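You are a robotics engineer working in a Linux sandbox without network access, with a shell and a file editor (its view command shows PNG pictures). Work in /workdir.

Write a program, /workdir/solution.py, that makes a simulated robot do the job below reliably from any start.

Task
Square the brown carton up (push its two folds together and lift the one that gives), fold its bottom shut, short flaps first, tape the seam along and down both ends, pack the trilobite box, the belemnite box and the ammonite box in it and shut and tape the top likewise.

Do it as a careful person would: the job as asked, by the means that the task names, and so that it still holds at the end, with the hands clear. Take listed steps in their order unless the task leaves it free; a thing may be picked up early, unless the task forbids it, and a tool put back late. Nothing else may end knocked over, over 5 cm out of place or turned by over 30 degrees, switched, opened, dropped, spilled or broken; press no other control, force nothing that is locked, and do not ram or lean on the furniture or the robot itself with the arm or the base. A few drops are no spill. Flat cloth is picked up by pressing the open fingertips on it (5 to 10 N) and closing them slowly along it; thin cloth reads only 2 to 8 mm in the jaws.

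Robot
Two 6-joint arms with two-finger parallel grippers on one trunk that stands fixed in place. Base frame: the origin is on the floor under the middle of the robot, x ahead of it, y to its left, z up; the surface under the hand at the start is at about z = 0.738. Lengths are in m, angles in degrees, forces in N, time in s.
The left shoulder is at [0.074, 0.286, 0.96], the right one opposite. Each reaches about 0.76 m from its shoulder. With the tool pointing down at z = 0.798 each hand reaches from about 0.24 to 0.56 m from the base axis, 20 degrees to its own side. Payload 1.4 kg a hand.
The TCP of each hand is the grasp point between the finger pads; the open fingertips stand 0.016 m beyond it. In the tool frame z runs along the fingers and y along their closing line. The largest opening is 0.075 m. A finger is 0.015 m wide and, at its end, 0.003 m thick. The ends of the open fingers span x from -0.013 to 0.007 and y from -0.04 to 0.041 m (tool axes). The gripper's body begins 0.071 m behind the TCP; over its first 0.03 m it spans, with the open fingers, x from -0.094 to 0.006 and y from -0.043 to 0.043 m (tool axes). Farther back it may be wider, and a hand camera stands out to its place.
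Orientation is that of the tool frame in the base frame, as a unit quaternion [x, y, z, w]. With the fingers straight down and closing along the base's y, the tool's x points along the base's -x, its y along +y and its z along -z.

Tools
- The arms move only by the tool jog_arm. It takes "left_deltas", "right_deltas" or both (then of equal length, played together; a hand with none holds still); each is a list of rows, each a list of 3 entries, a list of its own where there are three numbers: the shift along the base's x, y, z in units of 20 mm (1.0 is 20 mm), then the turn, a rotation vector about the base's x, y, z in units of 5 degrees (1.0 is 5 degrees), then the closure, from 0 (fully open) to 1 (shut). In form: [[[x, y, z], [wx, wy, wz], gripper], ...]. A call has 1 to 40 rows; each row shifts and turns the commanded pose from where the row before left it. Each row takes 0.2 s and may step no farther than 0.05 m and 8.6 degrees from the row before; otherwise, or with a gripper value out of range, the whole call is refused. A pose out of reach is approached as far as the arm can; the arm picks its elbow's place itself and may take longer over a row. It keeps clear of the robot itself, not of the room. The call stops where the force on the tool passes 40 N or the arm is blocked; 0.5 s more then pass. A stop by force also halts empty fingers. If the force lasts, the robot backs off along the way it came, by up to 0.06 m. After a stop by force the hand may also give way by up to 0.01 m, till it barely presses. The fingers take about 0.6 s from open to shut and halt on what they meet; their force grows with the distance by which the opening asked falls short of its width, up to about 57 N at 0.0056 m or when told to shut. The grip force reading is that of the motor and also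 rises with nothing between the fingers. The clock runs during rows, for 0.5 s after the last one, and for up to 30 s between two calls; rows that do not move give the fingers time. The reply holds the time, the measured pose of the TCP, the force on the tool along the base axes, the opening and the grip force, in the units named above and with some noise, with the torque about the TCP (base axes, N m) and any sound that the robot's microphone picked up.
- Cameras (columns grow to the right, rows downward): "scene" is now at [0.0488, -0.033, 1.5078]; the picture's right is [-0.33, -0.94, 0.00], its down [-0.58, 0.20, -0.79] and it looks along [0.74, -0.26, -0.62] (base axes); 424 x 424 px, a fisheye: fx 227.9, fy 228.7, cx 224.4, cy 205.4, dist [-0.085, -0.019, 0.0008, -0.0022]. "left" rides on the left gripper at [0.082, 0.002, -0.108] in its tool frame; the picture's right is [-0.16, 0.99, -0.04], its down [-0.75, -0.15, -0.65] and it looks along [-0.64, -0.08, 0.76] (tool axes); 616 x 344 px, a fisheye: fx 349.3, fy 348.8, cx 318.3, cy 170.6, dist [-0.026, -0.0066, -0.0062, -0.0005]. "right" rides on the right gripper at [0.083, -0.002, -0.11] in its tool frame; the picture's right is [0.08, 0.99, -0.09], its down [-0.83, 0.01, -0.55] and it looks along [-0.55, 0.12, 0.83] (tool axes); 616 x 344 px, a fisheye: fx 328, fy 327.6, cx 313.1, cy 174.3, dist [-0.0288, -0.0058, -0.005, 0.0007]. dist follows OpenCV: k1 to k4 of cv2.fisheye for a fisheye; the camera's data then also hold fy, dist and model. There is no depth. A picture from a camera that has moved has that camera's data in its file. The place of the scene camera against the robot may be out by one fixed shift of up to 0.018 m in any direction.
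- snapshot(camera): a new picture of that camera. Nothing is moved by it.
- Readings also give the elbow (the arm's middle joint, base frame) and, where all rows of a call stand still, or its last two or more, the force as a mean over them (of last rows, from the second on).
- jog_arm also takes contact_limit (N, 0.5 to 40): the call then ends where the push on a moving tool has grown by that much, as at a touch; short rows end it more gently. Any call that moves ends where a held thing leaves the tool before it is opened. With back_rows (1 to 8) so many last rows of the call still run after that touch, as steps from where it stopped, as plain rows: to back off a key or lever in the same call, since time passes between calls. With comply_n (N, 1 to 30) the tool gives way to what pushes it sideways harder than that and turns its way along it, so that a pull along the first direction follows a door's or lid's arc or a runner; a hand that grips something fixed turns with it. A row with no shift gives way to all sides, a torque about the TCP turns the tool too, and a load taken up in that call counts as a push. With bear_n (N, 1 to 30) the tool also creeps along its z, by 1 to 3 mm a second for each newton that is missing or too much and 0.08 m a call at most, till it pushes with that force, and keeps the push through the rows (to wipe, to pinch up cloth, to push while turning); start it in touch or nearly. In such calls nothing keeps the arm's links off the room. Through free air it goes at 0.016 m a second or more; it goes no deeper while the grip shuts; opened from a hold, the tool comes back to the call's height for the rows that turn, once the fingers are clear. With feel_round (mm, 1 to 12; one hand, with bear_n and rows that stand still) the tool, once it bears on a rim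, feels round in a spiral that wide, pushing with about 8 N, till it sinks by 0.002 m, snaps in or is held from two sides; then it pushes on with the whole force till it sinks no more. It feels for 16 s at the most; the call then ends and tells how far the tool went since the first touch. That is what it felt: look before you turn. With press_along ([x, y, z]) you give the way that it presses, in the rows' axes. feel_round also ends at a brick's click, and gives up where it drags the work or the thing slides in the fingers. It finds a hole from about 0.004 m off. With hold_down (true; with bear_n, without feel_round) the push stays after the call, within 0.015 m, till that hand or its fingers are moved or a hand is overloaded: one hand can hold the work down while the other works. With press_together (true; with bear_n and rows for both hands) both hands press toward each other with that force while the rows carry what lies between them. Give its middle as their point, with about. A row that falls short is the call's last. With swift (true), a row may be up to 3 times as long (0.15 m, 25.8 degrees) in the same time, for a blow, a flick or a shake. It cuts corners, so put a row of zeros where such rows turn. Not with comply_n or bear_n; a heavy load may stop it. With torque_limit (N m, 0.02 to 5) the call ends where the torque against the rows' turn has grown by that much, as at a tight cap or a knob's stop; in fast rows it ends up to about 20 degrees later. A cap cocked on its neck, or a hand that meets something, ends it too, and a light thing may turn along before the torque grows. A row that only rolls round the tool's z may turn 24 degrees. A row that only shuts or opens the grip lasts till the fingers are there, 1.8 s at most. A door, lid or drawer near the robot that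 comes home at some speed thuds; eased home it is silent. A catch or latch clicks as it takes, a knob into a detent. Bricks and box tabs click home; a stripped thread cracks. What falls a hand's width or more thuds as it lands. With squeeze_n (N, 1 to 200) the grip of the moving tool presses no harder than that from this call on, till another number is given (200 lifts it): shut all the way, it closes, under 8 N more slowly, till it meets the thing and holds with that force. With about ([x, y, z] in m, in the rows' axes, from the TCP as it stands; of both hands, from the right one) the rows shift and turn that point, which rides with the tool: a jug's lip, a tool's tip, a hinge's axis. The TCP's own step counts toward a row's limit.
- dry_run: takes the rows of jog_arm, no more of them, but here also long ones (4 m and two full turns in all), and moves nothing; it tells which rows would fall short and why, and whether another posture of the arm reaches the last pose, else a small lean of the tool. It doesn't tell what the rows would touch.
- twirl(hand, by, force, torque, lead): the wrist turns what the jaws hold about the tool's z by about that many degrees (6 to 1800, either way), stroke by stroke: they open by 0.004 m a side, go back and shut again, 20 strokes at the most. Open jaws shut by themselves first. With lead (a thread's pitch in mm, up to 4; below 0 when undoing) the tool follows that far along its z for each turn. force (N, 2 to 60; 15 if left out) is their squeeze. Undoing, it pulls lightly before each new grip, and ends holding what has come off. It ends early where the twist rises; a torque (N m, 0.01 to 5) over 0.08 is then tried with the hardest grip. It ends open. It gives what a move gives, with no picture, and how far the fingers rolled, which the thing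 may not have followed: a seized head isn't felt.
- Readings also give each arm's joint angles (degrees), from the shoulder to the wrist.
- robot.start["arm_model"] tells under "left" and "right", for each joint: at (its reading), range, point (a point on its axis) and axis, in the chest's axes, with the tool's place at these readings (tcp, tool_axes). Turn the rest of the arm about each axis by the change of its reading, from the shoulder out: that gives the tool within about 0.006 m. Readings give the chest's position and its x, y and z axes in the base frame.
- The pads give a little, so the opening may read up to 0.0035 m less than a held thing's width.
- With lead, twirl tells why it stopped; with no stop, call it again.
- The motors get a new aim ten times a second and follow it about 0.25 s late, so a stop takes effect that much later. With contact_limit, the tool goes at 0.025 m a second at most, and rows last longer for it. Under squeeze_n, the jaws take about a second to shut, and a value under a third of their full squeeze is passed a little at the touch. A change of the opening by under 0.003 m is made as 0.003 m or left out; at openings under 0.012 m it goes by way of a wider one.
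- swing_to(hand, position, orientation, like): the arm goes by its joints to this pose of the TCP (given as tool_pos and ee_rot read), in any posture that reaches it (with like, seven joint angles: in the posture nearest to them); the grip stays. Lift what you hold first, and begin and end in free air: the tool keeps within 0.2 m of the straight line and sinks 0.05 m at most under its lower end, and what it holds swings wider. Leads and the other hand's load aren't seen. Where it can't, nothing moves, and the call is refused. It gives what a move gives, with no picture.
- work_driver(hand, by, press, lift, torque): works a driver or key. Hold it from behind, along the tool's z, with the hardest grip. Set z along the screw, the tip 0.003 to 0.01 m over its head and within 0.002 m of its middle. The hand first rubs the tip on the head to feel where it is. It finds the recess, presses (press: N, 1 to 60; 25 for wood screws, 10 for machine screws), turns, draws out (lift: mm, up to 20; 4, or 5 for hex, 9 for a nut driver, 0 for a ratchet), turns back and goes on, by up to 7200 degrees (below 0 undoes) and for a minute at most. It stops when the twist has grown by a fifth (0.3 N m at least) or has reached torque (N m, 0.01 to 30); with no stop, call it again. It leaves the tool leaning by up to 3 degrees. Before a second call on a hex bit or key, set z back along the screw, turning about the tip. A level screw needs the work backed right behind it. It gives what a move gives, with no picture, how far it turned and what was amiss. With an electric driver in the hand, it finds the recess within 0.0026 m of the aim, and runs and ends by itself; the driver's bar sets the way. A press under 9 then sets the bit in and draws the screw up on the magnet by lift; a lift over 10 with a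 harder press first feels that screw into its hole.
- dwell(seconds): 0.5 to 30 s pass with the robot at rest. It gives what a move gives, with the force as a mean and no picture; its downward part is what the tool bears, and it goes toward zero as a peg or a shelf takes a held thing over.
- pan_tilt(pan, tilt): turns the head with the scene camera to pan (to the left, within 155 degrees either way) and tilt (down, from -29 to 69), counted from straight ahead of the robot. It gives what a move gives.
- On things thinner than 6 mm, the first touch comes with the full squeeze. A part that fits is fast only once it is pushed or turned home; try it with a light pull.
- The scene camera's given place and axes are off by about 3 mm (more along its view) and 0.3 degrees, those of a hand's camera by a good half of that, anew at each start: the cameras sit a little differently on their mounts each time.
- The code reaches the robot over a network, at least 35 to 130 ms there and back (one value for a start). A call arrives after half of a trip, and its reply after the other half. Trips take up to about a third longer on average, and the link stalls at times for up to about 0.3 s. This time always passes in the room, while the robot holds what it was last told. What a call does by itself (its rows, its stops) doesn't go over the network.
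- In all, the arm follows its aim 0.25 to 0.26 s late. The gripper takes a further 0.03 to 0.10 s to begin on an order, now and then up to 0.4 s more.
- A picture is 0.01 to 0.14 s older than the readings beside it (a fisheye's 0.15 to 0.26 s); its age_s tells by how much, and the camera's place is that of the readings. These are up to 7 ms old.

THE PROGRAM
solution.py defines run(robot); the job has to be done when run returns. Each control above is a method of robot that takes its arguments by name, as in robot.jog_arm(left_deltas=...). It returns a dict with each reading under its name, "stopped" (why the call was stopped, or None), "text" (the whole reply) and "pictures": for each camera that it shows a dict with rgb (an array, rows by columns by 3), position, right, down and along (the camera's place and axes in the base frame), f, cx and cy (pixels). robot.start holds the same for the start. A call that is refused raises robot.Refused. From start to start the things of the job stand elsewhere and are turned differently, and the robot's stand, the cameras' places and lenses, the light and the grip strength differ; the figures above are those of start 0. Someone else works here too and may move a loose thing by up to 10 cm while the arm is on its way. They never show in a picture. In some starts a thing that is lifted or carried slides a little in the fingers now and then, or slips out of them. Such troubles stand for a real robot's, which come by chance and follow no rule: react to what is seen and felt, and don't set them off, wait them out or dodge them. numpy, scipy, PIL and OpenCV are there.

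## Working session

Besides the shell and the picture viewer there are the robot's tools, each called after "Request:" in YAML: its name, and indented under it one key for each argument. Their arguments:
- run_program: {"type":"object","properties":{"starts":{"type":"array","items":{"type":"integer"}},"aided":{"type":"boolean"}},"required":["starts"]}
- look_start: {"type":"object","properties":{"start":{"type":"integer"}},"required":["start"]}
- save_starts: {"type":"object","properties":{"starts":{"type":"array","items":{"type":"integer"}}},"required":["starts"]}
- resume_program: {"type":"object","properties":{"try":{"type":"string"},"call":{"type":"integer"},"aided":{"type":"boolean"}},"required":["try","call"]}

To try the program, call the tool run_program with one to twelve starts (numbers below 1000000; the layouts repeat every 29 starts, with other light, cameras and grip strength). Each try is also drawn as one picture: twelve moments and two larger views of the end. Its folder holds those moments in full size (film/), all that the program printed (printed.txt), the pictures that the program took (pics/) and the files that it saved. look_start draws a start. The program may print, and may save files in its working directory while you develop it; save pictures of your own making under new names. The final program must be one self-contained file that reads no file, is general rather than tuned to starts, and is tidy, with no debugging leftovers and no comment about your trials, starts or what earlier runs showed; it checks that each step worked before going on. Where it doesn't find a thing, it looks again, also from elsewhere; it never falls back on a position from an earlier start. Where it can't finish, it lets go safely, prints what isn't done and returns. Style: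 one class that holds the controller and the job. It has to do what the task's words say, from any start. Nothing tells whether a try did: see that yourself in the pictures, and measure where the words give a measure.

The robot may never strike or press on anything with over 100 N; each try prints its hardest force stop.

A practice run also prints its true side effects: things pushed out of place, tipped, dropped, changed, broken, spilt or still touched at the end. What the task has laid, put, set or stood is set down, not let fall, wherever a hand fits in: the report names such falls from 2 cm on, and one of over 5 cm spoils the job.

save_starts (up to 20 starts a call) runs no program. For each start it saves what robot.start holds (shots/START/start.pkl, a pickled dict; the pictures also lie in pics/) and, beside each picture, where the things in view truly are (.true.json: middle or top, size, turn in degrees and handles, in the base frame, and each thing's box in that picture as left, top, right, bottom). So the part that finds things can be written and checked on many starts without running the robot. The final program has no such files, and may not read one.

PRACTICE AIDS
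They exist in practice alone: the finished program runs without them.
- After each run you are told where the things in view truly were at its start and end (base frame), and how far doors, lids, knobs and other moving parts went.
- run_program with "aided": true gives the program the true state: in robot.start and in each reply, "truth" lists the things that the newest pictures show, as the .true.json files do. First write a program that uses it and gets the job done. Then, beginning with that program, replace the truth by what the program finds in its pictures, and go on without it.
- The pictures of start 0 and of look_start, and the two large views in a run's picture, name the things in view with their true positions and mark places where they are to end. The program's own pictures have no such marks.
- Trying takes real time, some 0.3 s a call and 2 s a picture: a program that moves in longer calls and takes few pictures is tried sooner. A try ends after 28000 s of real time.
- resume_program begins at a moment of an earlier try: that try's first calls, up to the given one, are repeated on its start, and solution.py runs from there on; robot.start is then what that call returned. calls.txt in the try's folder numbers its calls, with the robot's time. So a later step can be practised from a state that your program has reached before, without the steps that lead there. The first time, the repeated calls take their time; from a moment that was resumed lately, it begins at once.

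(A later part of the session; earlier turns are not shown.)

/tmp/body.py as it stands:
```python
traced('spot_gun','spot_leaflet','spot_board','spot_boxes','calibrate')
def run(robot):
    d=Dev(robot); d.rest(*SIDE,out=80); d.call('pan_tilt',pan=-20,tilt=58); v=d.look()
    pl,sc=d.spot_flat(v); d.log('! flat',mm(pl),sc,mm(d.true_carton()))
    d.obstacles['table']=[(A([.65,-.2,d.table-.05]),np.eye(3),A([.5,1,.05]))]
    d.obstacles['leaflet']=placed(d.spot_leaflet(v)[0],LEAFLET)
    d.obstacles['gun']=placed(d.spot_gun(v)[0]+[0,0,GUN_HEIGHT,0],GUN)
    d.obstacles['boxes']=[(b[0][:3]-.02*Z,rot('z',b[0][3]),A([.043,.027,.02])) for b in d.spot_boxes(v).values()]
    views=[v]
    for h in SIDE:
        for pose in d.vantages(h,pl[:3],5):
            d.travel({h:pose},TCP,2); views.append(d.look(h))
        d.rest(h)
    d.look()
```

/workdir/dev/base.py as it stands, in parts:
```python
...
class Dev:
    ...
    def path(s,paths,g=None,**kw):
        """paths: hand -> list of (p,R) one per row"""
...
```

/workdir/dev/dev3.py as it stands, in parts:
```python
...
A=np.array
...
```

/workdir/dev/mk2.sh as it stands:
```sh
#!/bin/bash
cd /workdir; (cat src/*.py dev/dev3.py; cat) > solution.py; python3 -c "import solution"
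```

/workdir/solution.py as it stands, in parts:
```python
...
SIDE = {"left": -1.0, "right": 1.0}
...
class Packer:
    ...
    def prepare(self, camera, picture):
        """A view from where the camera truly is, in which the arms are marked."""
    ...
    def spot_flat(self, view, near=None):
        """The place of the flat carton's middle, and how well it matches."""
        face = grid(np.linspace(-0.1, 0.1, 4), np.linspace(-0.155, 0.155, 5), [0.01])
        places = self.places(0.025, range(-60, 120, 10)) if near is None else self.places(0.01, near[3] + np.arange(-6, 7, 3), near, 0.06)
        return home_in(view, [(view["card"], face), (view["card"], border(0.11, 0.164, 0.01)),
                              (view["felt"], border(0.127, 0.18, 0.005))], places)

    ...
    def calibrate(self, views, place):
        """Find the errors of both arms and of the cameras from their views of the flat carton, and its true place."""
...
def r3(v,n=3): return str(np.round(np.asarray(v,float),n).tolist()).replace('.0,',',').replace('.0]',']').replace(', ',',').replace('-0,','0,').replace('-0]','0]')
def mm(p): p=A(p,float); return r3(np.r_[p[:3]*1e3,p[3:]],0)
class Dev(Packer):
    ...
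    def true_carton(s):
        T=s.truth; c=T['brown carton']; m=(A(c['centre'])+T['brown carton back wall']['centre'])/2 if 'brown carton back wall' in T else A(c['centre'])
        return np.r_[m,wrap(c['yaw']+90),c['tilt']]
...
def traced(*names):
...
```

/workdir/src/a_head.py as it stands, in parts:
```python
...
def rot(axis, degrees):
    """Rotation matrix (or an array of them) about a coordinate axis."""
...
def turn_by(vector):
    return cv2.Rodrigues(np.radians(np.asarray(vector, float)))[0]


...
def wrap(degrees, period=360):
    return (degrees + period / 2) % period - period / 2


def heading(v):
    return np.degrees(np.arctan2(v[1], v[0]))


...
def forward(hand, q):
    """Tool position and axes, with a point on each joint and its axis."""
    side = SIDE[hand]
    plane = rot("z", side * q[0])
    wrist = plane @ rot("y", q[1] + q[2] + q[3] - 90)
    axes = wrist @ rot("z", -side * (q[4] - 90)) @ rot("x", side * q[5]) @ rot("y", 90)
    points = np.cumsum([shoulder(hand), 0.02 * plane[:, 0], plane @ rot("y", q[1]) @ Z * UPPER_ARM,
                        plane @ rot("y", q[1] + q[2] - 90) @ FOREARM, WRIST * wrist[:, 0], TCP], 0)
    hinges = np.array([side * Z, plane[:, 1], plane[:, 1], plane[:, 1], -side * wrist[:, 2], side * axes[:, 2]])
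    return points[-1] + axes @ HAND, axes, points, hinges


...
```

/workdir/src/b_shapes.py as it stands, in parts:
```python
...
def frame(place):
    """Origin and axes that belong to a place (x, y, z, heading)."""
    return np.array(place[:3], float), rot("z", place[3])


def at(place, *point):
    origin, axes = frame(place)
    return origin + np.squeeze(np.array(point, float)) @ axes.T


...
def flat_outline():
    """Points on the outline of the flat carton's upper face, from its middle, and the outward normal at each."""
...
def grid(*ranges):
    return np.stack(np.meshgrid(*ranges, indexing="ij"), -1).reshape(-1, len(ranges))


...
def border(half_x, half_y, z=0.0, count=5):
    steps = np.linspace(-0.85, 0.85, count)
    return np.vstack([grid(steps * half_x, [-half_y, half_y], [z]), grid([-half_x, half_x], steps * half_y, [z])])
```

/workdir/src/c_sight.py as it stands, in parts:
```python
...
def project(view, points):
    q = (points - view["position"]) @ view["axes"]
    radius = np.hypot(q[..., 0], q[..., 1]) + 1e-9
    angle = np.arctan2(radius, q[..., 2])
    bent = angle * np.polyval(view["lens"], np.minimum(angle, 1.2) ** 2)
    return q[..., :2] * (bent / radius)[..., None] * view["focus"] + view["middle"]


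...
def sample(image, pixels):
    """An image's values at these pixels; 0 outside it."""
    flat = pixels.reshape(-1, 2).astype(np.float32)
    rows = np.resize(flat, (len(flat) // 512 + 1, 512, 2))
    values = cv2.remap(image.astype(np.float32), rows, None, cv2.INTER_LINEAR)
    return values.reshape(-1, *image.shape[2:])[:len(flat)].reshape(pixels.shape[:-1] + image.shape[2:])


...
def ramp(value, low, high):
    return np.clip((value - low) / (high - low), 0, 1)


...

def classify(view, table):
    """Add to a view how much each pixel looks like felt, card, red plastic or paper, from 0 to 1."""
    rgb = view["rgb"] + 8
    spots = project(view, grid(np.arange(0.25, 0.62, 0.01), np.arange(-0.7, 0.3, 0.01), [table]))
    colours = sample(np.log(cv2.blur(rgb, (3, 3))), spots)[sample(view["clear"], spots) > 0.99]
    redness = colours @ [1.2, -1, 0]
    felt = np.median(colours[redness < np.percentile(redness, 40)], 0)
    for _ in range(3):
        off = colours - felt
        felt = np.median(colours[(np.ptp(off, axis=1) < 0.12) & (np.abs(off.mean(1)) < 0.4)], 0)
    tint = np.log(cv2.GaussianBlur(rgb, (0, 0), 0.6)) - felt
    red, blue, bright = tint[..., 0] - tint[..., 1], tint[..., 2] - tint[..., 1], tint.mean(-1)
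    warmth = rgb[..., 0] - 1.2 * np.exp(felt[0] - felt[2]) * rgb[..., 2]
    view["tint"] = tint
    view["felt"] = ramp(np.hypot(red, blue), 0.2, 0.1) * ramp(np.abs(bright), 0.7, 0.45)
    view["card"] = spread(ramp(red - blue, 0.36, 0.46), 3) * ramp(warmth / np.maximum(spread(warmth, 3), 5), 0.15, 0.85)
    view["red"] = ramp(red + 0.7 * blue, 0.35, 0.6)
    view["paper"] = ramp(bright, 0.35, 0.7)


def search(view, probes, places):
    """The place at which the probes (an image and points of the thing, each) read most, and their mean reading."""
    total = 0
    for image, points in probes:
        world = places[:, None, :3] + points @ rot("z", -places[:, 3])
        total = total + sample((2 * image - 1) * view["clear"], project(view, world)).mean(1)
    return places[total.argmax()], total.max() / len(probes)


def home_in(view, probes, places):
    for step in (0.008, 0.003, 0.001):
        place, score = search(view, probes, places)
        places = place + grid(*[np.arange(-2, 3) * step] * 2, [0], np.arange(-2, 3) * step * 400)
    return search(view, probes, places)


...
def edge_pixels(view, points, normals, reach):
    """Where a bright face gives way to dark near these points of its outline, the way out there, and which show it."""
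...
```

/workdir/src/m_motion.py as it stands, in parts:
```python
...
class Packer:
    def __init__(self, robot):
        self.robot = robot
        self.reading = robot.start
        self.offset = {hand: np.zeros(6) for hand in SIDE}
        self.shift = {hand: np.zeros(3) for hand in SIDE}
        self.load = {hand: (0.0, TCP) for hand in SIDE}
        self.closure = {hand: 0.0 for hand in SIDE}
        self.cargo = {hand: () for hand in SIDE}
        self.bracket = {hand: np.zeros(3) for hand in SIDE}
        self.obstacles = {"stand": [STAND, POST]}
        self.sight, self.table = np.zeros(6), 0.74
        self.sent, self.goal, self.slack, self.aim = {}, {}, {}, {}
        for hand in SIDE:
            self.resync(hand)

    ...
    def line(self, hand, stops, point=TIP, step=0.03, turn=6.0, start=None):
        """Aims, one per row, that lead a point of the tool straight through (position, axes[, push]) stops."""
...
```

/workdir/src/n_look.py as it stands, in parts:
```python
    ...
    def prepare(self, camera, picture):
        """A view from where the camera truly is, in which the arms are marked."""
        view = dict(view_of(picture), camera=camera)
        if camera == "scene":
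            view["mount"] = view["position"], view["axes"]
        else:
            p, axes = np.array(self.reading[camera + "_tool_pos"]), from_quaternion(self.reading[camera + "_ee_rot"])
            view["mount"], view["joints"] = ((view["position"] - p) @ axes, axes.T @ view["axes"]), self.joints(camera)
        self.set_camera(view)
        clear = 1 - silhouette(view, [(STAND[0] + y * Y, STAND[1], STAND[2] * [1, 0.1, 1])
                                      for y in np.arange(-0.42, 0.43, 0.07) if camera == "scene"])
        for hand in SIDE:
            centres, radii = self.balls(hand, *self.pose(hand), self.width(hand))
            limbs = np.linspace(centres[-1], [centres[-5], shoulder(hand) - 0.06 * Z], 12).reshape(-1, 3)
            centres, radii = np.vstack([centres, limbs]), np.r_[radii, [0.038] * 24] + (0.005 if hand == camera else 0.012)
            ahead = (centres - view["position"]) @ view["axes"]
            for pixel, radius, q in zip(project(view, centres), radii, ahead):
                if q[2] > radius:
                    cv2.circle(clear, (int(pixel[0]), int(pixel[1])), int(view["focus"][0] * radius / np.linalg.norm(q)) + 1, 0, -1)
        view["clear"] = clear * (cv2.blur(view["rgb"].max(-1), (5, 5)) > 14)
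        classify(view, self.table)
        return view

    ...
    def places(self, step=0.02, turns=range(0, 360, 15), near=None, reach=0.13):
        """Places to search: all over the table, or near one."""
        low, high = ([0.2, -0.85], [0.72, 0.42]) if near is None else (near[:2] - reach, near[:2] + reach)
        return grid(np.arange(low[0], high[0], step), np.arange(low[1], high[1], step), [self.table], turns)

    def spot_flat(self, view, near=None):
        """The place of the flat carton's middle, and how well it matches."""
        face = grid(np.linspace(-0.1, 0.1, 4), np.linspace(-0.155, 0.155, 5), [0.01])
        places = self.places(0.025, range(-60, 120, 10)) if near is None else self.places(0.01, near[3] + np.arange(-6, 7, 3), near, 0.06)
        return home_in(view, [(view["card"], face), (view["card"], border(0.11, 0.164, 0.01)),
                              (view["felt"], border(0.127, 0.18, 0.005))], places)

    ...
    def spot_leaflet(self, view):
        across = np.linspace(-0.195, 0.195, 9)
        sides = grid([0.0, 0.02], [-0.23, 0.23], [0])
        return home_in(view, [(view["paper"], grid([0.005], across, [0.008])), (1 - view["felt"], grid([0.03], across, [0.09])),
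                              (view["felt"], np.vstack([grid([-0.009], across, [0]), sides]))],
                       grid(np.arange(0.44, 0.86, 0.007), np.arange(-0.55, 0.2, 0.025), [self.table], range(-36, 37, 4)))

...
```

Request:
run_program:
  starts: [5,17,1,13,18,23,21]
  aided: true

```text
start 5: the program ran to its end; ended at 56 s after 26 calls; force stops 0; side effects: none; picture: runs/049_start5/film.png
truly, at the start (base frame, m): brown carton middle [0.332, -0.206, 0.745], turned -66.0 degrees; trilobite box middle [0.439, 0.026, 0.77], turned -91.0 degrees; brown carton inside top [0.296, -0.222, 0.817], turned -66.0 degrees; belemnite box middle [0.358, 0.02, 0.77], turned 78.0 degrees; ammonite box middle [0.263, 0.024, 0.77], turned -103.0 degrees; brown carton back bottom flap middle [0.316, -0.367, 0.754], turned to 0.0 degrees (shut 90.0, open 0.0); brown carton back wall middle [0.39, -0.333, 0.754], turned to 178.0 degrees (shut 90.0, open 0.0); brown carton front bottom flap middle [0.258, -0.24, 0.745], turned to 0.0 degrees (shut 90.0, open 0.0); brown carton left bottom flap middle [0.249, -0.211, 0.751], turned to 0.0 degrees (shut 90.0, open 0.0); brown carton left wall middle [0.319, -0.179, 0.751], turned to 2.0 degrees (shut 90.0, open 0.0); brown carton back top flap middle [0.464, -0.3, 0.754], turned to 0.0 degrees (shut 90.0, open 0.0); brown carton front top flap middle [0.406, -0.172, 0.745], turned to 0.0 degrees (shut 90.0, open 0.0); brown carton left top flap middle [0.39, -0.146, 0.751], turned to 0.0 degrees (shut 90.0, open 0.0); carton leaflet middle [0.653, -0.329, 0.876], turned -87.0 degrees; red tape gun middle [0.294, -0.609, 0.772], turned 6.0 degrees; loan board middle [0.35, 0.023, 0.75],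 turned -97.0 degrees
truly, at the end (base frame, m): brown carton middle [0.332, -0.206, 0.745], turned -66.0 degrees; trilobite box middle [0.439, 0.026, 0.77], turned -91.0 degrees; brown carton inside top [0.296, -0.222, 0.817], turned -66.0 degrees; belemnite box middle [0.358, 0.02, 0.77], turned 78.0 degrees; ammonite box middle [0.263, 0.024, 0.77], turned -103.0 degrees; brown carton back bottom flap middle [0.316, -0.367, 0.754], turned to 0.0 degrees (shut 90.0, open 0.0); red tape gun middle [0.294, -0.609, 0.772], turned 6.0 degrees; brown carton back wall middle [0.39, -0.333, 0.754], turned to 178.0 degrees (shut 90.0, open 0.0); brown carton front bottom flap middle [0.258, -0.24, 0.745], turned to 0.0 degrees (shut 90.0, open 0.0); brown carton back top flap middle [0.464, -0.3, 0.754], turned to 0.0 degrees (shut 90.0, open 0.0); brown carton left bottom flap middle [0.249, -0.211, 0.751], turned to 0.0 degrees (shut 90.0, open 0.0); brown carton left wall middle [0.319, -0.179, 0.751], turned to 2.0 degrees (shut 90.0, open 0.0); brown carton front top flap middle [0.406, -0.172, 0.745], turned to 0.0 degrees (shut 90.0, open 0.0); brown carton left top flap middle [0.39, -0.146, 0.751], turned to 0.0 degrees (shut 90.0, open 0.0); carton leaflet middle [0.653, -0.329, 0.876], turned -87.0 degrees
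truly, parts that move: brown carton back bottom flap turns from 90 (shut) to 0 (open) degrees: 0 at the start, 0 to 0 on the way, 0 at the end; brown carton back wall turns from 90 (shut) to 0 (open) degrees: 178 at the start, 178 to 178 on the way, 178 at the end; brown carton front bottom flap turns from 90 (shut) to 0 (open) degrees: 0 at the start, 0 to 0 on the way, 0 at the end; brown carton left bottom flap turns from 90 (shut) to 0 (open) degrees: 0 at the start, 0 to 0 on the way, 0 at the end; brown carton left wall turns from 90 (shut) to 0 (open) degrees: 2 at the start, 2 to 2 on the way, 2 at the end; brown carton back top flap turns from 90 (shut) to 0 (open) degrees: 0 at the start, 0 to 0 on the way, 0 at the end; brown carton front top flap turns from 90 (shut) to 0 (open) degrees: 0 at the start, 0 to 0 on the way, 0 at the end; brown carton left top flap turns from 90 (shut) to 0 (open) degrees: 0 at the start, 0 to 0 on the way, 0 at the end

start 17: the program ran to its end; ended at 57 s after 26 calls; force stops 0; side effects: none; picture: runs/049_start17/film.png
truly, at the start (base frame, m): brown carton middle [0.4, -0.171, 0.749], turned -100.0 degrees; trilobite box middle [0.297, 0.035, 0.773], turned 91.0 degrees; brown carton inside top [0.361, -0.163, 0.821], turned -100.0 degrees; belemnite box middle [0.461, 0.043, 0.773], turned -99.0 degrees; ammonite box middle [0.377, 0.035, 0.773], turned 169.0 degrees; brown carton front bottom flap middle [0.32, -0.156, 0.749], turned to 0.0 degrees (shut 90.0, open 0.0); brown carton left bottom flap middle [0.329, -0.127, 0.755], turned to 0.0 degrees (shut 90.0, open 0.0); brown carton back bottom flap middle [0.295, -0.294, 0.758], turned to 0.0 degrees (shut 90.0, open 0.0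); brown carton left wall middle [0.405, -0.141, 0.755], turned to 2.0 degrees (shut 90.0, open 0.0); brown carton back wall middle [0.375, -0.308, 0.758], turned to 178.0 degrees (shut 90.0, open 0.0); brown carton front top flap middle [0.48, -0.185, 0.749], turned to 0.0 degrees (shut 90.0, open 0.0); brown carton left top flap middle [0.481, -0.155, 0.755], turned to 0.0 degrees (shut 90.0, open 0.0); brown carton back top flap middle [0.455, -0.323, 0.758], turned to 0.0 degrees (shut 90.0, open 0.0); loan board middle [0.377, 0.035, 0.753], turned 90.0 degrees; carton leaflet middle [0.721, -0.25, 0.88], turned -82.0 degrees; red tape gun middle [0.407, -0.552, 0.776], turned -6.0 degrees
truly, at the end (base frame, m): brown carton middle [0.4, -0.171, 0.749], turned -100.0 degrees; trilobite box middle [0.297, 0.035, 0.773], turned 91.0 degrees; brown carton inside top [0.361, -0.163, 0.821], turned -100.0 degrees; belemnite box middle [0.461, 0.043, 0.773], turned -99.0 degrees; ammonite box middle [0.377, 0.035, 0.773], turned 169.0 degrees; brown carton back bottom flap middle [0.295, -0.294, 0.758], turned to 0.0 degrees (shut 90.0, open 0.0); red tape gun middle [0.407, -0.552, 0.776], turned -6.0 degrees; brown carton back wall middle [0.375, -0.308, 0.758], turned to 178.0 degrees (shut 90.0, open 0.0); brown carton back top flap middle [0.455, -0.323, 0.758], turned to 0.0 degrees (shut 90.0, open 0.0); brown carton front bottom flap middle [0.32, -0.156, 0.749], turned to 0.0 degrees (shut 90.0, open 0.0); brown carton left bottom flap middle [0.329, -0.127, 0.755], turned to 0.0 degrees (shut 90.0, open 0.0); brown carton left wall middle [0.405, -0.141, 0.755], turned to 2.0 degrees (shut 90.0, open 0.0); brown carton front top flap middle [0.48, -0.185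, 0.749], turned to 0.0 degrees (shut 90.0, open 0.0); brown carton left top flap middle [0.481, -0.155, 0.755], turned to 0.0 degrees (shut 90.0, open 0.0)
truly, parts that move: brown carton front bottom flap turns from 90 (shut) to 0 (open) degrees: 0 at the start, 0 to 0 on the way, 0 at the end; brown carton left bottom flap turns from 90 (shut) to 0 (open) degrees: 0 at the start, 0 to 0 on the way, 0 at the end; brown carton back bottom flap turns from 90 (shut) to 0 (open) degrees: 0 at the start, 0 to 0 on the way, 0 at the end; brown carton left wall turns from 90 (shut) to 0 (open) degrees: 2 at the start, 2 to 2 on the way, 2 at the end; brown carton back wall turns from 90 (shut) to 0 (open) degrees: 178 at the start, 178 to 178 on the way, 178 at the end; brown carton front top flap turns from 90 (shut) to 0 (open) degrees: 0 at the start, 0 to 0 on the way, 0 at the end; brown carton left top flap turns from 90 (shut) to 0 (open) degrees: 0 at the start, 0 to 0 on the way, 0 at the end; brown carton back top flap turns from 90 (shut) to 0 (open) degrees: 0 at the start, 0 to 0 on the way, 0 at the end

start 1: the program ran to its end; ended at 54 s after 26 calls; force stops 0; side effects: none; picture: runs/049_start1/film.png
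truly, at the start (base frame, m): brown carton middle [0.326, 0.002, 0.735], turned -88.0 degrees; trilobite box middle [0.413, 0.177, 0.759], turned 69.0 degrees; brown carton inside top [0.287, 0.001, 0.806], turned -88.0 degrees; belemnite box middle [0.506, 0.15, 0.759], turned 80.0 degrees; ammonite box middle [0.336, 0.209, 0.759], turned -120.0 degrees; brown carton front bottom flap middle [0.245, 0.0, 0.735], turned to 0.0 degrees (shut 90.0, open 0.0); brown carton left bottom flap middle [0.248, 0.03, 0.741], turned to 0.0 degrees (shut 90.0, open 0.0); brown carton back bottom flap middle [0.249, -0.14, 0.743], turned to 0.0 degrees (shut 90.0, open 0.0); brown carton left wall middle [0.325, 0.032, 0.741], turned to 2.0 degrees (shut 90.0, open 0.0); brown carton back wall middle [0.33, -0.138, 0.743], turned to 178.0 degrees (shut 90.0, open 0.0); brown carton front top flap middle [0.408, 0.004, 0.735], turned to 0.0 degrees (shut 90.0, open 0.0); brown carton left top flap middle [0.403, 0.034, 0.741], turned to 0.0 degrees (shut 90.0, open 0.0); brown carton back top flap middle [0.411, -0.135, 0.743], turned to 0.0 degrees (shut 90.0, open 0.0); loan board middle [0.42, 0.18, 0.738], turned -106.0 degrees; carton leaflet middle [0.691, -0.106, 0.865], turned -87.0 degrees; red tape gun middle [0.401, -0.421, 0.762], turned -10.0 degrees
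truly, at the end (base frame, m): brown carton middle [0.326, 0.002, 0.735], turned -88.0 degrees; trilobite box middle [0.413, 0.177, 0.759], turned 69.0 degrees; brown carton inside top [0.287, 0.001, 0.806], turned -88.0 degrees; belemnite box middle [0.506, 0.15, 0.759], turned 80.0 degrees; ammonite box middle [0.336, 0.209, 0.759], turned -120.0 degrees; red tape gun middle [0.401, -0.421, 0.762], turned -10.0 degrees; brown carton right bottom flap middle [0.253, -0.17, 0.737], turned to -0.0 degrees (shut 90.0, open 0.0); brown carton right wall middle [0.331, -0.168, 0.737], turned to 2.0 degrees (shut 90.0, open 0.0); loan board middle [0.42, 0.18, 0.738], turned -106.0 degrees; brown carton back bottom flap middle [0.249, -0.14, 0.743], turned to 0.0 degrees (shut 90.0, open 0.0); brown carton back wall middle [0.33, -0.138, 0.743], turned to 178.0 degrees (shut 90.0, open 0.0); brown carton right top flap middle [0.408, -0.166, 0.737], turned to -0.0 degrees (shut 90.0, open 0.0); brown carton back top flap middle [0.411, -0.135, 0.743], turned to 0.0 degrees (shut 90.0, open 0.0); polishing cloth middle [0.554, -0.671, 0.76], its own corners [[0.537, -0.658, 0.734], [0.586, -0.76, 0.741], [0.571, -0.609, 0.785], [0.563, -0.551, 0.734]], 19% lying open
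truly, parts that move: brown carton front bottom flap turns from 90 (shut) to 0 (open) degrees: 0 at the start, 0 to 0 on the way, 0 at the end; brown carton left bottom flap turns from 90 (shut) to 0 (open) degrees: 0 at the start, 0 to 0 on the way, 0 at the end; brown carton back bottom flap turns from 90 (shut) to 0 (open) degrees: 0 at the start, 0 to 0 on the way, 0 at the end; brown carton left wall turns from 90 (shut) to 0 (open) degrees: 2 at the start, 2 to 2 on the way, 2 at the end; brown carton back wall turns from 90 (shut) to 0 (open) degrees: 178 at the start, 178 to 178 on the way, 178 at the end; brown carton front top flap turns from 90 (shut) to 0 (open) degrees: 0 at the start, 0 to 0 on the way, 0 at the end; brown carton left top flap turns from 90 (shut) to 0 (open) degrees: 0 at the start, 0 to 0 on the way, 0 at the end; brown carton back top flap turns from 90 (shut) to 0 (open) degrees: 0 at the start, 0 to 0 on the way, 0 at the end

start 13: the program ran to its end; ended at 57 s after 26 calls; force stops 0; side effects: none; picture: runs/049_start13/film.png
truly, at the start (base frame, m): brown carton middle [0.389, -0.067, 0.736], turned -70.0 degrees; trilobite box middle [0.534, 0.29, 0.761], turned -26.0 degrees; brown carton inside top [0.352, -0.081, 0.808], turned -70.0 degrees; belemnite box middle [0.507, 0.12, 0.761], turned 46.0 degrees; ammonite box middle [0.51, 0.222, 0.761], turned -8.0 degrees; brown carton left bottom flap middle [0.306, -0.065, 0.743], turned to 0.0 degrees (shut 90.0, open 0.0); brown carton front bottom flap middle [0.312, -0.095, 0.736], turned to 0.0 degrees (shut 90.0, open 0.0); brown carton left wall middle [0.379, -0.039, 0.743], turned to 2.0 degrees (shut 90.0, open 0.0); brown carton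 back bottom flap middle [0.36, -0.226, 0.745], turned to 0.0 degrees (shut 90.0, open 0.0); brown carton left top flap middle [0.451, -0.012, 0.743], turned to 0.0 degrees (shut 90.0, open 0.0); brown carton back wall middle [0.437, -0.199, 0.745], turned to 178.0 degrees (shut 90.0, open 0.0); brown carton front top flap middle [0.465, -0.039, 0.736], turned to 0.0 degrees (shut 90.0, open 0.0); brown carton back top flap middle [0.513, -0.171, 0.745], turned to 0.0 degrees (shut 90.0, open 0.0)
truly, at the end (base frame, m): brown carton middle [0.389, -0.067, 0.736], turned -70.0 degrees; trilobite box middle [0.534, 0.29, 0.761], turned -26.0 degrees; brown carton inside top [0.352, -0.081, 0.808], turned -70.0 degrees; belemnite box middle [0.507, 0.12, 0.761], turned 46.0 degrees; ammonite box middle [0.51, 0.222, 0.761], turned -8.0 degrees; red tape gun middle [0.478, -0.421, 0.763], turned -2.0 degrees; brown carton right bottom flap middle [0.374, -0.253, 0.739], turned to -0.0 degrees (shut 90.0, open 0.0); brown carton back bottom flap middle [0.36, -0.226, 0.745], turned to 0.0 degrees (shut 90.0, open 0.0); brown carton back wall middle [0.437, -0.199, 0.745], turned to 178.0 degrees (shut 90.0, open 0.0); loan board middle [0.517, 0.202, 0.74], turned -11.0 degrees
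truly, parts that move: brown carton left bottom flap turns from 90 (shut) to 0 (open) degrees: 0 at the start, 0 to 0 on the way, 0 at the end; brown carton front bottom flap turns from 90 (shut) to 0 (open) degrees: 0 at the start, 0 to 0 on the way, 0 at the end; brown carton left wall turns from 90 (shut) to 0 (open) degrees: 2 at the start, 2 to 2 on the way, 2 at the end; brown carton back bottom flap turns from 90 (shut) to 0 (open) degrees: 0 at the start, 0 to 0 on the way, 0 at the end; brown carton left top flap turns from 90 (shut) to 0 (open) degrees: 0 at the start, 0 to 0 on the way, 0 at the end; brown carton back wall turns from 90 (shut) to 0 (open) degrees: 178 at the start, 178 to 178 on the way, 178 at the end; brown carton front top flap turns from 90 (shut) to 0 (open) degrees: 0 at the start, 0 to 0 on the way, 0 at the end; brown carton back top flap turns from 90 (shut) to 0 (open) degrees: 0 at the start, 0 to 0 on the way, 0 at the end

start 18: the program ran to its end; ended at 56 s after 26 calls; force stops 0; side effects: none; picture: runs/049_start18/film.png
truly, at the start (base frame, m): brown carton middle [0.45, 0.003, 0.751], turned 0.0 degrees; trilobite box middle [0.471, 0.222, 0.775], turned -5.0 degrees; brown carton inside top [0.451, -0.036, 0.823], turned 0.0 degrees; belemnite box middle [0.387, 0.216, 0.775], turned 88.0 degrees; ammonite box middle [0.561, 0.201, 0.775], turned 104.0 degrees; brown carton left bottom flap middle [0.421, -0.074, 0.758], turned to 0.0 degrees (shut 90.0, open 0.0); brown carton left wall middle [0.42, 0.003, 0.758], turned to 2.0 degrees (shut 90.0, open 0.0); brown carton front bottom flap middle [0.451, -0.078, 0.751], turned to 0.0 degrees (shut 90.0, open 0.0); brown carton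 left top flap middle [0.42, 0.081, 0.758], turned to 0.0 degrees (shut 90.0, open 0.0); brown carton front top flap middle [0.45, 0.085, 0.751], turned to 0.0 degrees (shut 90.0, open 0.0); brown carton back bottom flap middle [0.591, -0.077, 0.76], turned to 0.0 degrees (shut 90.0, open 0.0); brown carton back wall middle [0.59, 0.004, 0.76], turned to 178.0 degrees (shut 90.0, open 0.0); loan board middle [0.473, 0.211, 0.755], turned -88.0 degrees; brown carton back top flap middle [0.59, 0.086, 0.76], turned to 0.0 degrees (shut 90.0, open 0.0); brown carton right top flap middle [0.62, 0.082, 0.754], turned to -0.0 degrees (shut 90.0, open 0.0)
truly, at the end (base frame, m): brown carton middle [0.45, 0.003, 0.751], turned 0.0 degrees; trilobite box middle [0.471, 0.222, 0.775], turned -5.0 degrees; brown carton inside top [0.451, -0.036, 0.823], turned 0.0 degrees; belemnite box middle [0.387, 0.216, 0.775], turned 88.0 degrees; ammonite box middle [0.561, 0.201, 0.775], turned 104.0 degrees; red tape gun middle [0.474, -0.429, 0.779], turned -15.0 degrees; loan board middle [0.473, 0.211, 0.755], turned -88.0 degrees
truly, parts that move: brown carton left bottom flap turns from 90 (shut) to 0 (open) degrees: 0 at the start, 0 to 0 on the way, 0 at the end; brown carton left wall turns from 90 (shut) to 0 (open) degrees: 2 at the start, 2 to 2 on the way, 2 at the end; brown carton front bottom flap turns from 90 (shut) to 0 (open) degrees: 0 at the start, 0 to 0 on the way, 0 at the end; brown carton left top flap turns from 90 (shut) to 0 (open) degrees: 0 at the start, 0 to 0 on the way, 0 at the end; brown carton front top flap turns from 90 (shut) to 0 (open) degrees: 0 at the start, 0 to 0 on the way, 0 at the end; brown carton back bottom flap turns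 from 90 (shut) to 0 (open) degrees: 0 at the start, 0 to 0 on the way, 0 at the end; brown carton back wall turns from 90 (shut) to 0 (open) degrees: 178 at the start, 178 to 178 on the way, 178 at the end; brown carton back top flap turns from 90 (shut) to 0 (open) degrees: 0 at the start, 0 to 0 on the way, 0 at the end

start 23: the program ran to its end; ended at 55 s after 26 calls; force stops 0; side effects: none; picture: runs/049_start23/film.png
truly, at the start (base frame, m): brown carton middle [0.433, -0.101, 0.736], turned -107.0 degrees; trilobite box middle [0.517, 0.255, 0.761], turned -25.0 degrees; brown carton inside top [0.395, -0.089, 0.807], turned -107.0 degrees; belemnite box middle [0.493, 0.19, 0.761], turned 155.0 degrees; ammonite box middle [0.427, 0.114, 0.761], turned -37.0 degrees; loan board middle [0.479, 0.193, 0.74], turned -29.0 degrees; brown carton back bottom flap middle [0.315, -0.211, 0.745], turned to 0.0 degrees (shut 90.0, open 0.0); brown carton front bottom flap middle [0.355, -0.077, 0.736], turned to 0.0 degrees (shut 90.0, open 0.0); brown carton left bottom flap middle [0.368, -0.05, 0.742], turned to 0.0 degrees (shut 90.0, open 0.0); brown carton back wall middle [0.393, -0.235, 0.745], turned to 178.0 degrees (shut 90.0, open 0.0); brown carton left wall middle [0.442, -0.072, 0.742], turned to 2.0 degrees (shut 90.0, open 0.0); brown carton back top flap middle [0.471, -0.258, 0.745], turned to 0.0 degrees (shut 90.0, open 0.0); brown carton left top flap middle [0.516, -0.094, 0.742], turned to 0.0 degrees (shut 90.0, open 0.0); brown carton front top flap middle [0.511, -0.124, 0.736], turned to 0.0 degrees (shut 90.0, open 0.0)
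truly, at the end (base frame, m): brown carton middle [0.433, -0.101, 0.736], turned -107.0 degrees; trilobite box middle [0.517, 0.255, 0.761], turned -25.0 degrees; brown carton inside top [0.395, -0.089, 0.807], turned -107.0 degrees; belemnite box middle [0.493, 0.19, 0.761], turned 155.0 degrees; ammonite box middle [0.427, 0.114, 0.761], turned -37.0 degrees; red tape gun middle [0.394, -0.518, 0.763], turned 0.0 degrees; brown carton right bottom flap middle [0.31, -0.241, 0.738], turned to -0.0 degrees (shut 90.0, open 0.0); brown carton right wall middle [0.384, -0.264, 0.738], turned to 2.0 degrees (shut 90.0, open 0.0); brown carton back bottom flap middle [0.315, -0.211, 0.745], turned to 0.0 degrees (shut 90.0, open 0.0); brown carton back wall middle [0.393, -0.235, 0.745], turned to 178.0 degrees (shut 90.0, open 0.0); brown carton right top flap middle [0.458, -0.286, 0.738], turned to -0.0 degrees (shut 90.0, open 0.0); brown carton back top flap middle [0.471, -0.258, 0.745], turned to 0.0 degrees (shut 90.0, open 0.0); loan board middle [0.479, 0.193, 0.74], turned -29.0 degrees
truly, parts that move: brown carton back bottom flap turns from 90 (shut) to 0 (open) degrees: 0 at the start, 0 to 0 on the way, 0 at the end; brown carton front bottom flap turns from 90 (shut) to 0 (open) degrees: 0 at the start, 0 to 0 on the way, 0 at the end; brown carton left bottom flap turns from 90 (shut) to 0 (open) degrees: 0 at the start, 0 to 0 on the way, 0 at the end; brown carton back wall turns from 90 (shut) to 0 (open) degrees: 178 at the start, 178 to 178 on the way, 178 at the end; brown carton left wall turns from 90 (shut) to 0 (open) degrees: 2 at the start, 2 to 2 on the way, 2 at the end; brown carton back top flap turns from 90 (shut) to 0 (open) degrees: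 0 at the start, 0 to 0 on the way, 0 at the end; brown carton left top flap turns from 90 (shut) to 0 (open) degrees: 0 at the start, 0 to 0 on the way, 0 at the end; brown carton front top flap turns from 90 (shut) to 0 (open) degrees: 0 at the start, 0 to 0 on the way, 0 at the end

start 21: the program ran to its end; ended at 55 s after 26 calls; force stops 0; side effects: none; picture: runs/049_start21/film.png
truly, at the start (base frame, m): brown carton middle [0.41, -0.29, 0.751], turned -88.0 degrees; trilobite box middle [0.61, -0.058, 0.775], turned -110.0 degrees; brown carton inside top [0.371, -0.291, 0.823], turned -88.0 degrees; belemnite box middle [0.546, 0.08, 0.775], turned 1.0 degrees; ammonite box middle [0.577, 0.014, 0.775], turned -153.0 degrees; brown carton left bottom flap middle [0.332, -0.263, 0.757], turned to 0.0 degrees (shut 90.0, open 0.0); brown carton front bottom flap middle [0.329, -0.293, 0.751], turned to 0.0 degrees (shut 90.0, open 0.0); brown carton left wall middle [0.409, -0.26, 0.757], turned to 2.0 degrees (shut 90.0, open 0.0); brown carton left top flap middle [0.487, -0.257, 0.757], turned to 0.0 degrees (shut 90.0, open 0.0); brown carton back bottom flap middle [0.334, -0.433, 0.76], turned to 0.0 degrees (shut 90.0, open 0.0); brown carton front top flap middle [0.492, -0.287, 0.751], turned to 0.0 degrees (shut 90.0, open 0.0); brown carton back wall middle [0.415, -0.43, 0.76], turned to 178.0 degrees (shut 90.0, open 0.0); brown carton back top flap middle [0.496, -0.427, 0.76], turned to 0.0 degrees (shut 90.0, open 0.0)
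truly, at the end (base frame, m): brown carton middle [0.41, -0.29, 0.751], turned -88.0 degrees; trilobite box middle [0.61, -0.058, 0.775], turned -110.0 degrees; brown carton inside top [0.371, -0.291, 0.823], turned -88.0 degrees; belemnite box middle [0.546, 0.08, 0.775], turned 1.0 degrees; ammonite box middle [0.577, 0.014, 0.775], turned -153.0 degrees; brown carton back bottom flap middle [0.334, -0.433, 0.76], turned to 0.0 degrees (shut 90.0, open 0.0); brown carton back wall middle [0.415, -0.43, 0.76], turned to 178.0 degrees (shut 90.0, open 0.0); brown carton front bottom flap middle [0.329, -0.293, 0.751], turned to 0.0 degrees (shut 90.0, open 0.0); brown carton left bottom flap middle [0.332, -0.263, 0.757], turned to 0.0 degrees (shut 90.0, open 0.0); brown carton back top flap middle [0.496, -0.427, 0.76], turned to 0.0 degrees (shut 90.0, open 0.0); red tape gun middle [0.441, -0.618, 0.778], turned 3.0 degrees; brown carton left wall middle [0.409, -0.26, 0.757], turned to 2.0 degrees (shut 90.0, open 0.0); brown carton front top flap middle [0.492, -0.287, 0.751], turned to 0.0 degrees (shut 90.0, open 0.0); brown carton left top flap middle [0.487, -0.257, 0.757], turned to 0.0 degrees (shut 90.0, open 0.0)
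truly, parts that move: brown carton left bottom flap turns from 90 (shut) to 0 (open) degrees: 0 at the start, 0 to 0 on the way, 0 at the end; brown carton front bottom flap turns from 90 (shut) to 0 (open) degrees: 0 at the start, 0 to 0 on the way, 0 at the end; brown carton left wall turns from 90 (shut) to 0 (open) degrees: 2 at the start, 2 to 2 on the way, 2 at the end; brown carton left top flap turns from 90 (shut) to 0 (open) degrees: 0 at the start, 0 to 0 on the way, 0 at the end; brown carton back bottom flap turns from 90 (shut) to 0 (open) degrees: 0 at the start, 0 to 0 on the way, 0 at the end; brown carton front top flap turns from 90 (shut) to 0 (open) degrees: 0 at the start, 0 to 0 on the way, 0 at the end; brown carton back wall turns from 90 (shut) to 0 (open) degrees: 178 at the start, 178 to 178 on the way, 178 at the end; brown carton back top flap turns from 90 (shut) to 0 (open) degrees: 0 at the start, 0 to 0 on the way, 0 at the end
```

```bash
cd /workdir && cat > dev/st.py <<'E'
import sys,glob,pickle,os; sys.path[:0]=['/workdir','/workdir/dev']
from solution import *
import solution as S
def tile(ims,cols):
    h=max(i.shape[0] for i in ims); w=max(i.shape[1] for i in ims)
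    W=np.zeros((-(-len(ims)//cols)*h,cols*w,3),np.uint8)
    for k,i in enumerate(ims): W[k//cols*h:k//cols*h+i.shape[0],k%cols*w:k%cols*w+i.shape[1]]=np.clip(i,0,255)
    return W
def show(ims,cols): cv2.imwrite('/tmp/a.png',tile(ims,cols)[...,::-1])
def nums(D): return sorted(int(os.path.basename(f)[:-4]) for f in glob.glob(D+'/st/*.pkl'))
def state(D,n): return pickle.load(open(f'{D}/st/{n}.pkl','rb'))
def load(D,n):
    st=state(D,n)
    class R: start=st['shot'][2]
    d=Packer(R); d.__dict__.update(st); return d
def view(d,st): d.reading=st['shot'][2]; return d.prepare(*st['shot'][:2])
E
cat > /tmp/t.py <<'E'
from st import *
CAL={5:{'left':[0.32,-1.31,-0.24,4.69,-0.11,0,21.82,1.66,-4.79],'right':[-0.08,-0.52,-0.54,0.96,-0.19,0,4.95,0.05,1.36]},
     17:{'left':[0.7,-0.44,-0.66,-3.81,1.35,0,-14.71,-2.37,3.67],'right':[0.04,-0.23,-0.9,3.25,0.99,0,12.61,4.4,-0.32]}}
ims=[]
for D in sorted(glob.glob('runs/049_*')):
    N=nums(D); d=load(D,N[0]); V=[view(d,state(D,n)) for n in N[:-1]]; d.truth=state(D,N[-1])['truth']
    pl,sc=d.spot_flat(V[0]); t=time.time(); c,res=d.calibrate(V,pl); tr=Dev.true_carton(d)[:4]; tr[2]=d.truth['brown carton']['centre'][2]-.00175
    print(D[9:],'%.2f'%sc,mm(pl-tr),mm(c-tr),'%.2f %.1fs'%(res,time.time()-t),mm(d.sight),*[r3(d.offset[h],1)+mm(d.shift[h]) for h in SIDE])
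    v=V[0]; k=(slice(130,350),slice(40,380)); ims+=[(v['rgb']*(.4+.6*v['clear'][...,None]))[k],np.dstack([v['card'],v['felt']*.5,v['red']])[k]*255]
show(ims,4)
E
PYTHONPATH=dev python3 /tmp/t.py
```

```text
Traceback (most recent call last):
  File "/tmp/t.py", line 1, in <module>
    from st import *
  File "/workdir/dev/st.py", line 2, in <module>
    from solution import *
  File "/workdir/solution.py", line 1, in <module>
    import cv2
ModuleNotFoundError: No module named 'cv2'
```

View /tmp/a.png

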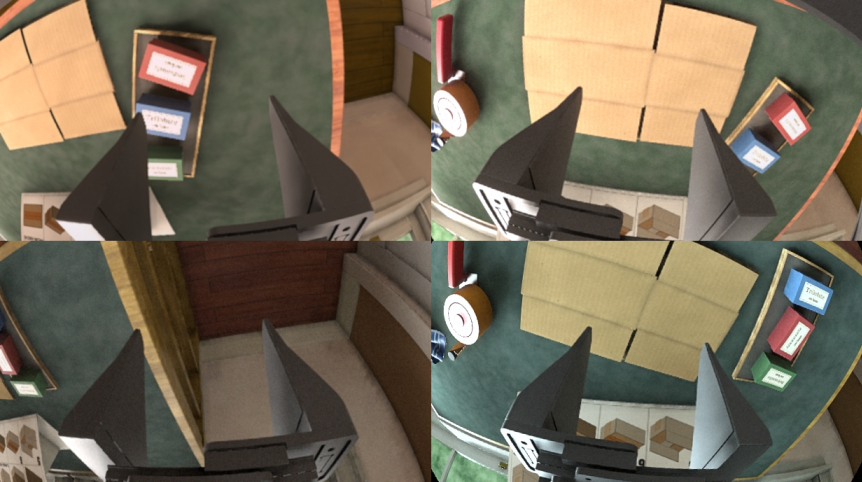

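```bash
cd /workdir && cat > dev/py <<'E'
#!/bin/bash
cd /workdir; PYTHONPATH=$PYTHONPATH:/workdir/dev OMP_NUM_THREADS=1 OPENBLAS_NUM_THREADS=1 python3 "$@"
E
cat > dev/re <<'E'
#!/bin/bash
cd /workdir; sed -n '/^traced(/,$p' solution.py > /tmp/body.py && dev/mk2.sh < /tmp/body.py
E
cat > dev/ed.py <<'E'
def sub(f,a,b):
    f=find(f); s=open(f).read(); assert a in s,(f,a); open(f,'w').write(s.replace(a,b))
def between(f,a,b,new):
    f=find(f); s=open(f).read(); i=s.index(a); j=s.index(b,i+1) if b else len(s); open(f,'w').write(s[:i]+new+s[j:])
def find(f):
    import glob; return f if '/' in f else glob.glob(f'/workdir/src/{f}*')[0]
def add(f,new): open(find(f),'a').write(new)
E
chmod +x dev/py dev/re; dev/py /tmp/t.py
```

```text
start1 0.18 [-88,51,7,92] [-24,42,-25,89] 0.91 3.9s [5,-17,0,0,0,0] [0.4,0,0.1,1.3,0.1,-0.1][8,3,5] [-0.4,-0.8,0,3.2,3,-0.1][17,9,-2]
start13 0.64 [-5,-7,6,1] [-1,-1,0,0] 0.56 2.6s [5,4,-5,0,0,0] [0,-0.3,-0.4,3,1.8,1.4][12,-4,-1] [-1.3,-0.4,0.7,-0.9,-2,-1.9][4,1,6]
start17 0.69 [16,-7,-7,0] [-5,0,2,0] 0.68 2.8s [-12,2,-7,0,0,0] [0.4,0.2,0.7,-5.1,1.2,-2.2][-15,-3,10] [0.1,-0.1,1.2,1.2,0.9,-1][15,3,8]
start18 0.73 [-1,12,-9,1] [2,0,-1,1] 0.54 2.5s [6,-8,-5,0,0,0] [-0.7,-0.7,-0.3,1.9,0,-1.4][10,-5,-1] [-0.6,-1.1,0.6,0.3,-0.3,-0.4][7,3,1]
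start21 0.50 [-39,717,-9,84] [-10,710,-21,81] 0.43 3.3s [2,-9,-1,0,0,0] [-0.9,-0.2,0,-0.6,1.4,0.5][0,-7,4] [0,-0.3,-0.4,-10,0,0][-41,0,6]
start23 0.77 [-7,9,6,1] [-4,0,2,0] 0.60 3.6s [3,-8,-4,0,0,0] [-0.2,-0.5,0,-1.4,-0.4,-1.1][-3,1,3] [-0.1,-0.6,1.4,0.4,1.7,-4.5][12,8,7]
start5 0.77 [15,-6,-3,0] [-1,-1,-8,0] 0.82 2.7s [-8,3,-9,0,0,0] [1.2,-0.3,2,2.3,1.4,-0.6][21,3,13] [0,0,-0.3,0.3,-0.1,1.4][5,-4,-2]
```

View /tmp/a.png

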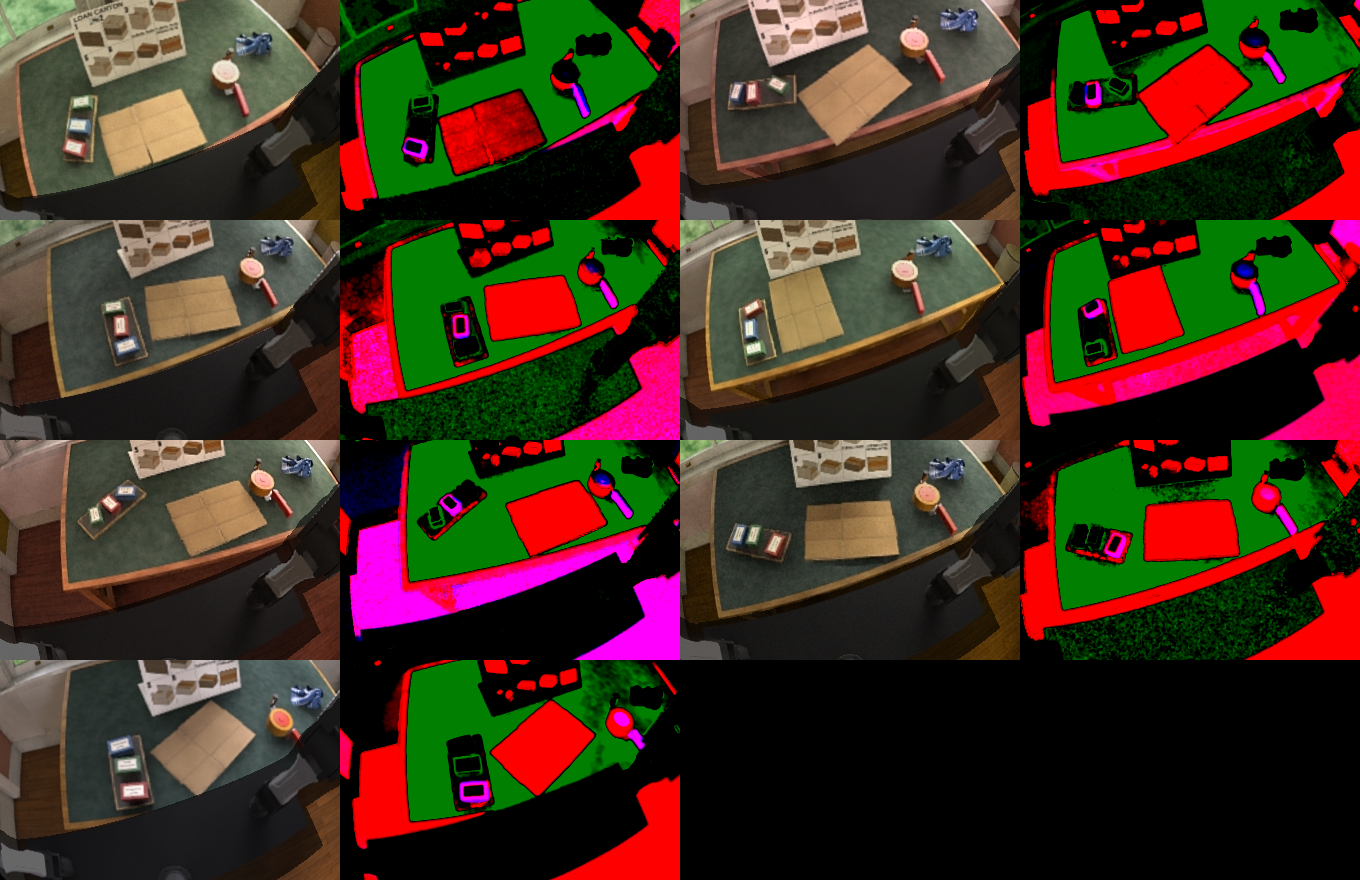

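```bash
cd /workdir && dev/py - <<'E'
from ed import *
between('c_',"    total = 0\n","def home_in",'''    readings = np.array([sample((2 * image - 1) * view["clear"],
                                project(view, places[:, None, :3] + points @ rot("z", -places[:, 3]))).mean(1)
                         for image, points in probes])
    scores = (readings.mean(0) + readings.min(0)) / 2
    return places[scores.argmax()], scores.max()


''')
sub('c_',"read most, and their mean reading.","read most, and its score, 1 at best.")
sub('c_',"def classify(view, table):","def classify(view, table, brown):")
sub('c_',"ramp(red - blue, 0.36, 0.46)","ramp(red - blue, 0.6 * brown, 0.75 * brown)")
sub('n_',"classify(view, self.table)","classify(view, self.table, self.brown if camera == \"scene\" else 0.35)")
sub('m_',"self.sight, self.table = np.zeros(6), 0.74","self.sight, self.table, self.brown = np.zeros(6), 0.74, 0.35")
sub('n_',"border(0.127, 0.18, 0.005))]","np.vstack([border(0.125, 0.178, 0.005), border(0.14, 0.19, 0.005)]))]")
E
dev/re; cat > /tmp/t.py <<'E'
from st import *
out={}
pts,nr=flat_outline(); ims=[]
for D in sorted(glob.glob('runs/049_*')):
    N=nums(D); d=load(D,N[0]); V=[view(d,state(D,n)) for n in N[:-1]]; d.truth=state(D,N[-1])['truth']
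    pl,sc=d.spot_flat(V[0]); tr=Dev.true_carton(d)[:4]; tr[2]=d.truth['brown carton']['centre'][2]-.00175
    T=d.truth; P=A([T['brown carton '+k]['centre'] for k in('back top flap','front top flap','left top flap','back bottom flap','front bottom flap','left bottom flap')]); tr[3]=(heading((P[:3]-P[3:]).sum(0))+wrap(heading(P[1]+P[4]-P[0]-P[3])-90))/2
    t=V[0]['tint']; br=np.median(sample(t[...,0]-t[...,2],project(V[0],at(pl,border(.08,.12))))); L=d.spot_leaflet(V[0])[0]; pa=np.median(sample(t[...,0]-t[...,2],project(V[0],at(L,grid([.005],np.linspace(-.19,.19,9),[.008])))))
    o=[]
    for v in V[1:]:
        own,s=d.spot_flat(v,tr); p0,a0=v['position'],v['axes']; x=np.zeros(7)
        def f(x):
            v['position']=p0+x[:3]/1e3; v['axes']=a0@turn_by(x[3:6]); return np.r_[((project(v,at(tr,pts[seen]))-px[seen])*ou[seen]).sum(1)+x[6],x/[100,100,100,20,20,20,.3]]
        for reach in (10,4,3):
            px,ou,seen=edge_pixels(v,at(own,pts),nr@frame(own)[1].T,reach); r=least_squares(f,x,loss='soft_l1',f_scale=.5); x=r.x; f(x); own=tr
        o.append(f'{seen.sum()}:{r.fun[:-7].std():.2f}')
        if s>.3 and seen.sum()>35: out.setdefault((D,v['camera']),[]).append((v['joints'],v['mount'],v['position'],v['axes'],np.linalg.cholesky(np.linalg.inv(np.linalg.inv(r.jac.T@r.jac)[:6,:6]*.5+np.diag([.3,.3,.3,.05,.05,.05])**2)).T))
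        if '17' in D:
            im=v['rgb']*(.5+.5*v['clear'][...,None]); im=np.ascontiguousarray(im)
            for p,e,u in zip(px[seen],r.fun,ou[seen]): cv2.line(im,tuple(p.astype(int)),tuple((p-u*e*15).astype(int)),(255,0,0),2)
            ims.append(cv2.resize(im,None,fx=.6,fy=.6,interpolation=cv2.INTER_AREA))
    print(D[9:],'%.2f'%sc,mm(pl-tr),r3([br,pa],2),*o)
pickle.dump(out,open('/tmp/pnp.pkl','wb')); show(ims[2:8],3)
E
dev/py /tmp/t.py 2>&1 | grep -v Warn
```

```text
  ret = _var(a, axis=axis, dtype=dtype, out=out, ddof=ddof,
  arrmean = um.true_divide(arrmean, div, out=arrmean,
  ret = ret.dtype.type(ret / rcount)
start1 0.58 [14,4,7,-2] [0.43,0.1] 69:0.19 50:0.15 23:0.14 44:0.12 49:0.37 43:0.41 33:0.16 25:0.13 62:0.47 49:0.22
start13 0.57 [-5,-8,6,1] [0.47,0.07] 52:0.25 40:0.23 51:0.16 54:0.23 50:0.32 41:1.24 43:0.54 0:nan 24:0.16 42:0.17
start17 0.57 [27,-16,-7,1] [0.6,0.19] 57:0.16 55:0.22 37:0.94 39:0.18 48:0.16 55:0.27 35:0.15 48:0.16 34:0.20 54:0.32
start18 0.49 [1,6,-9,0] [0.59,0.16] 55:0.22 64:0.23 44:0.24 54:0.35 40:0.49 32:0.47 35:0.16 37:0.29 41:0.46 45:0.58
start21 0.54 [4,0,-9,-2] [0.54,0.1] 0:nan 0:nan 63:0.95 0:nan 8:0.06 0:nan 0:nan 0:nan 0:nan 0:nan
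start23 0.66 [-8,9,6,1] [0.67,0.16] 24:0.21 19:0.23 53:0.18 38:0.16 19:1.15 31:0.15 55:0.28 4:0.01 38:0.21 41:1.21
start5 0.61 [13,-11,-3,-1] [0.53,0.16] 48:0.64 56:0.29 58:0.22 53:0.28 61:0.56 62:0.28 38:0.21 54:0.17 66:0.22 47:0.18
```

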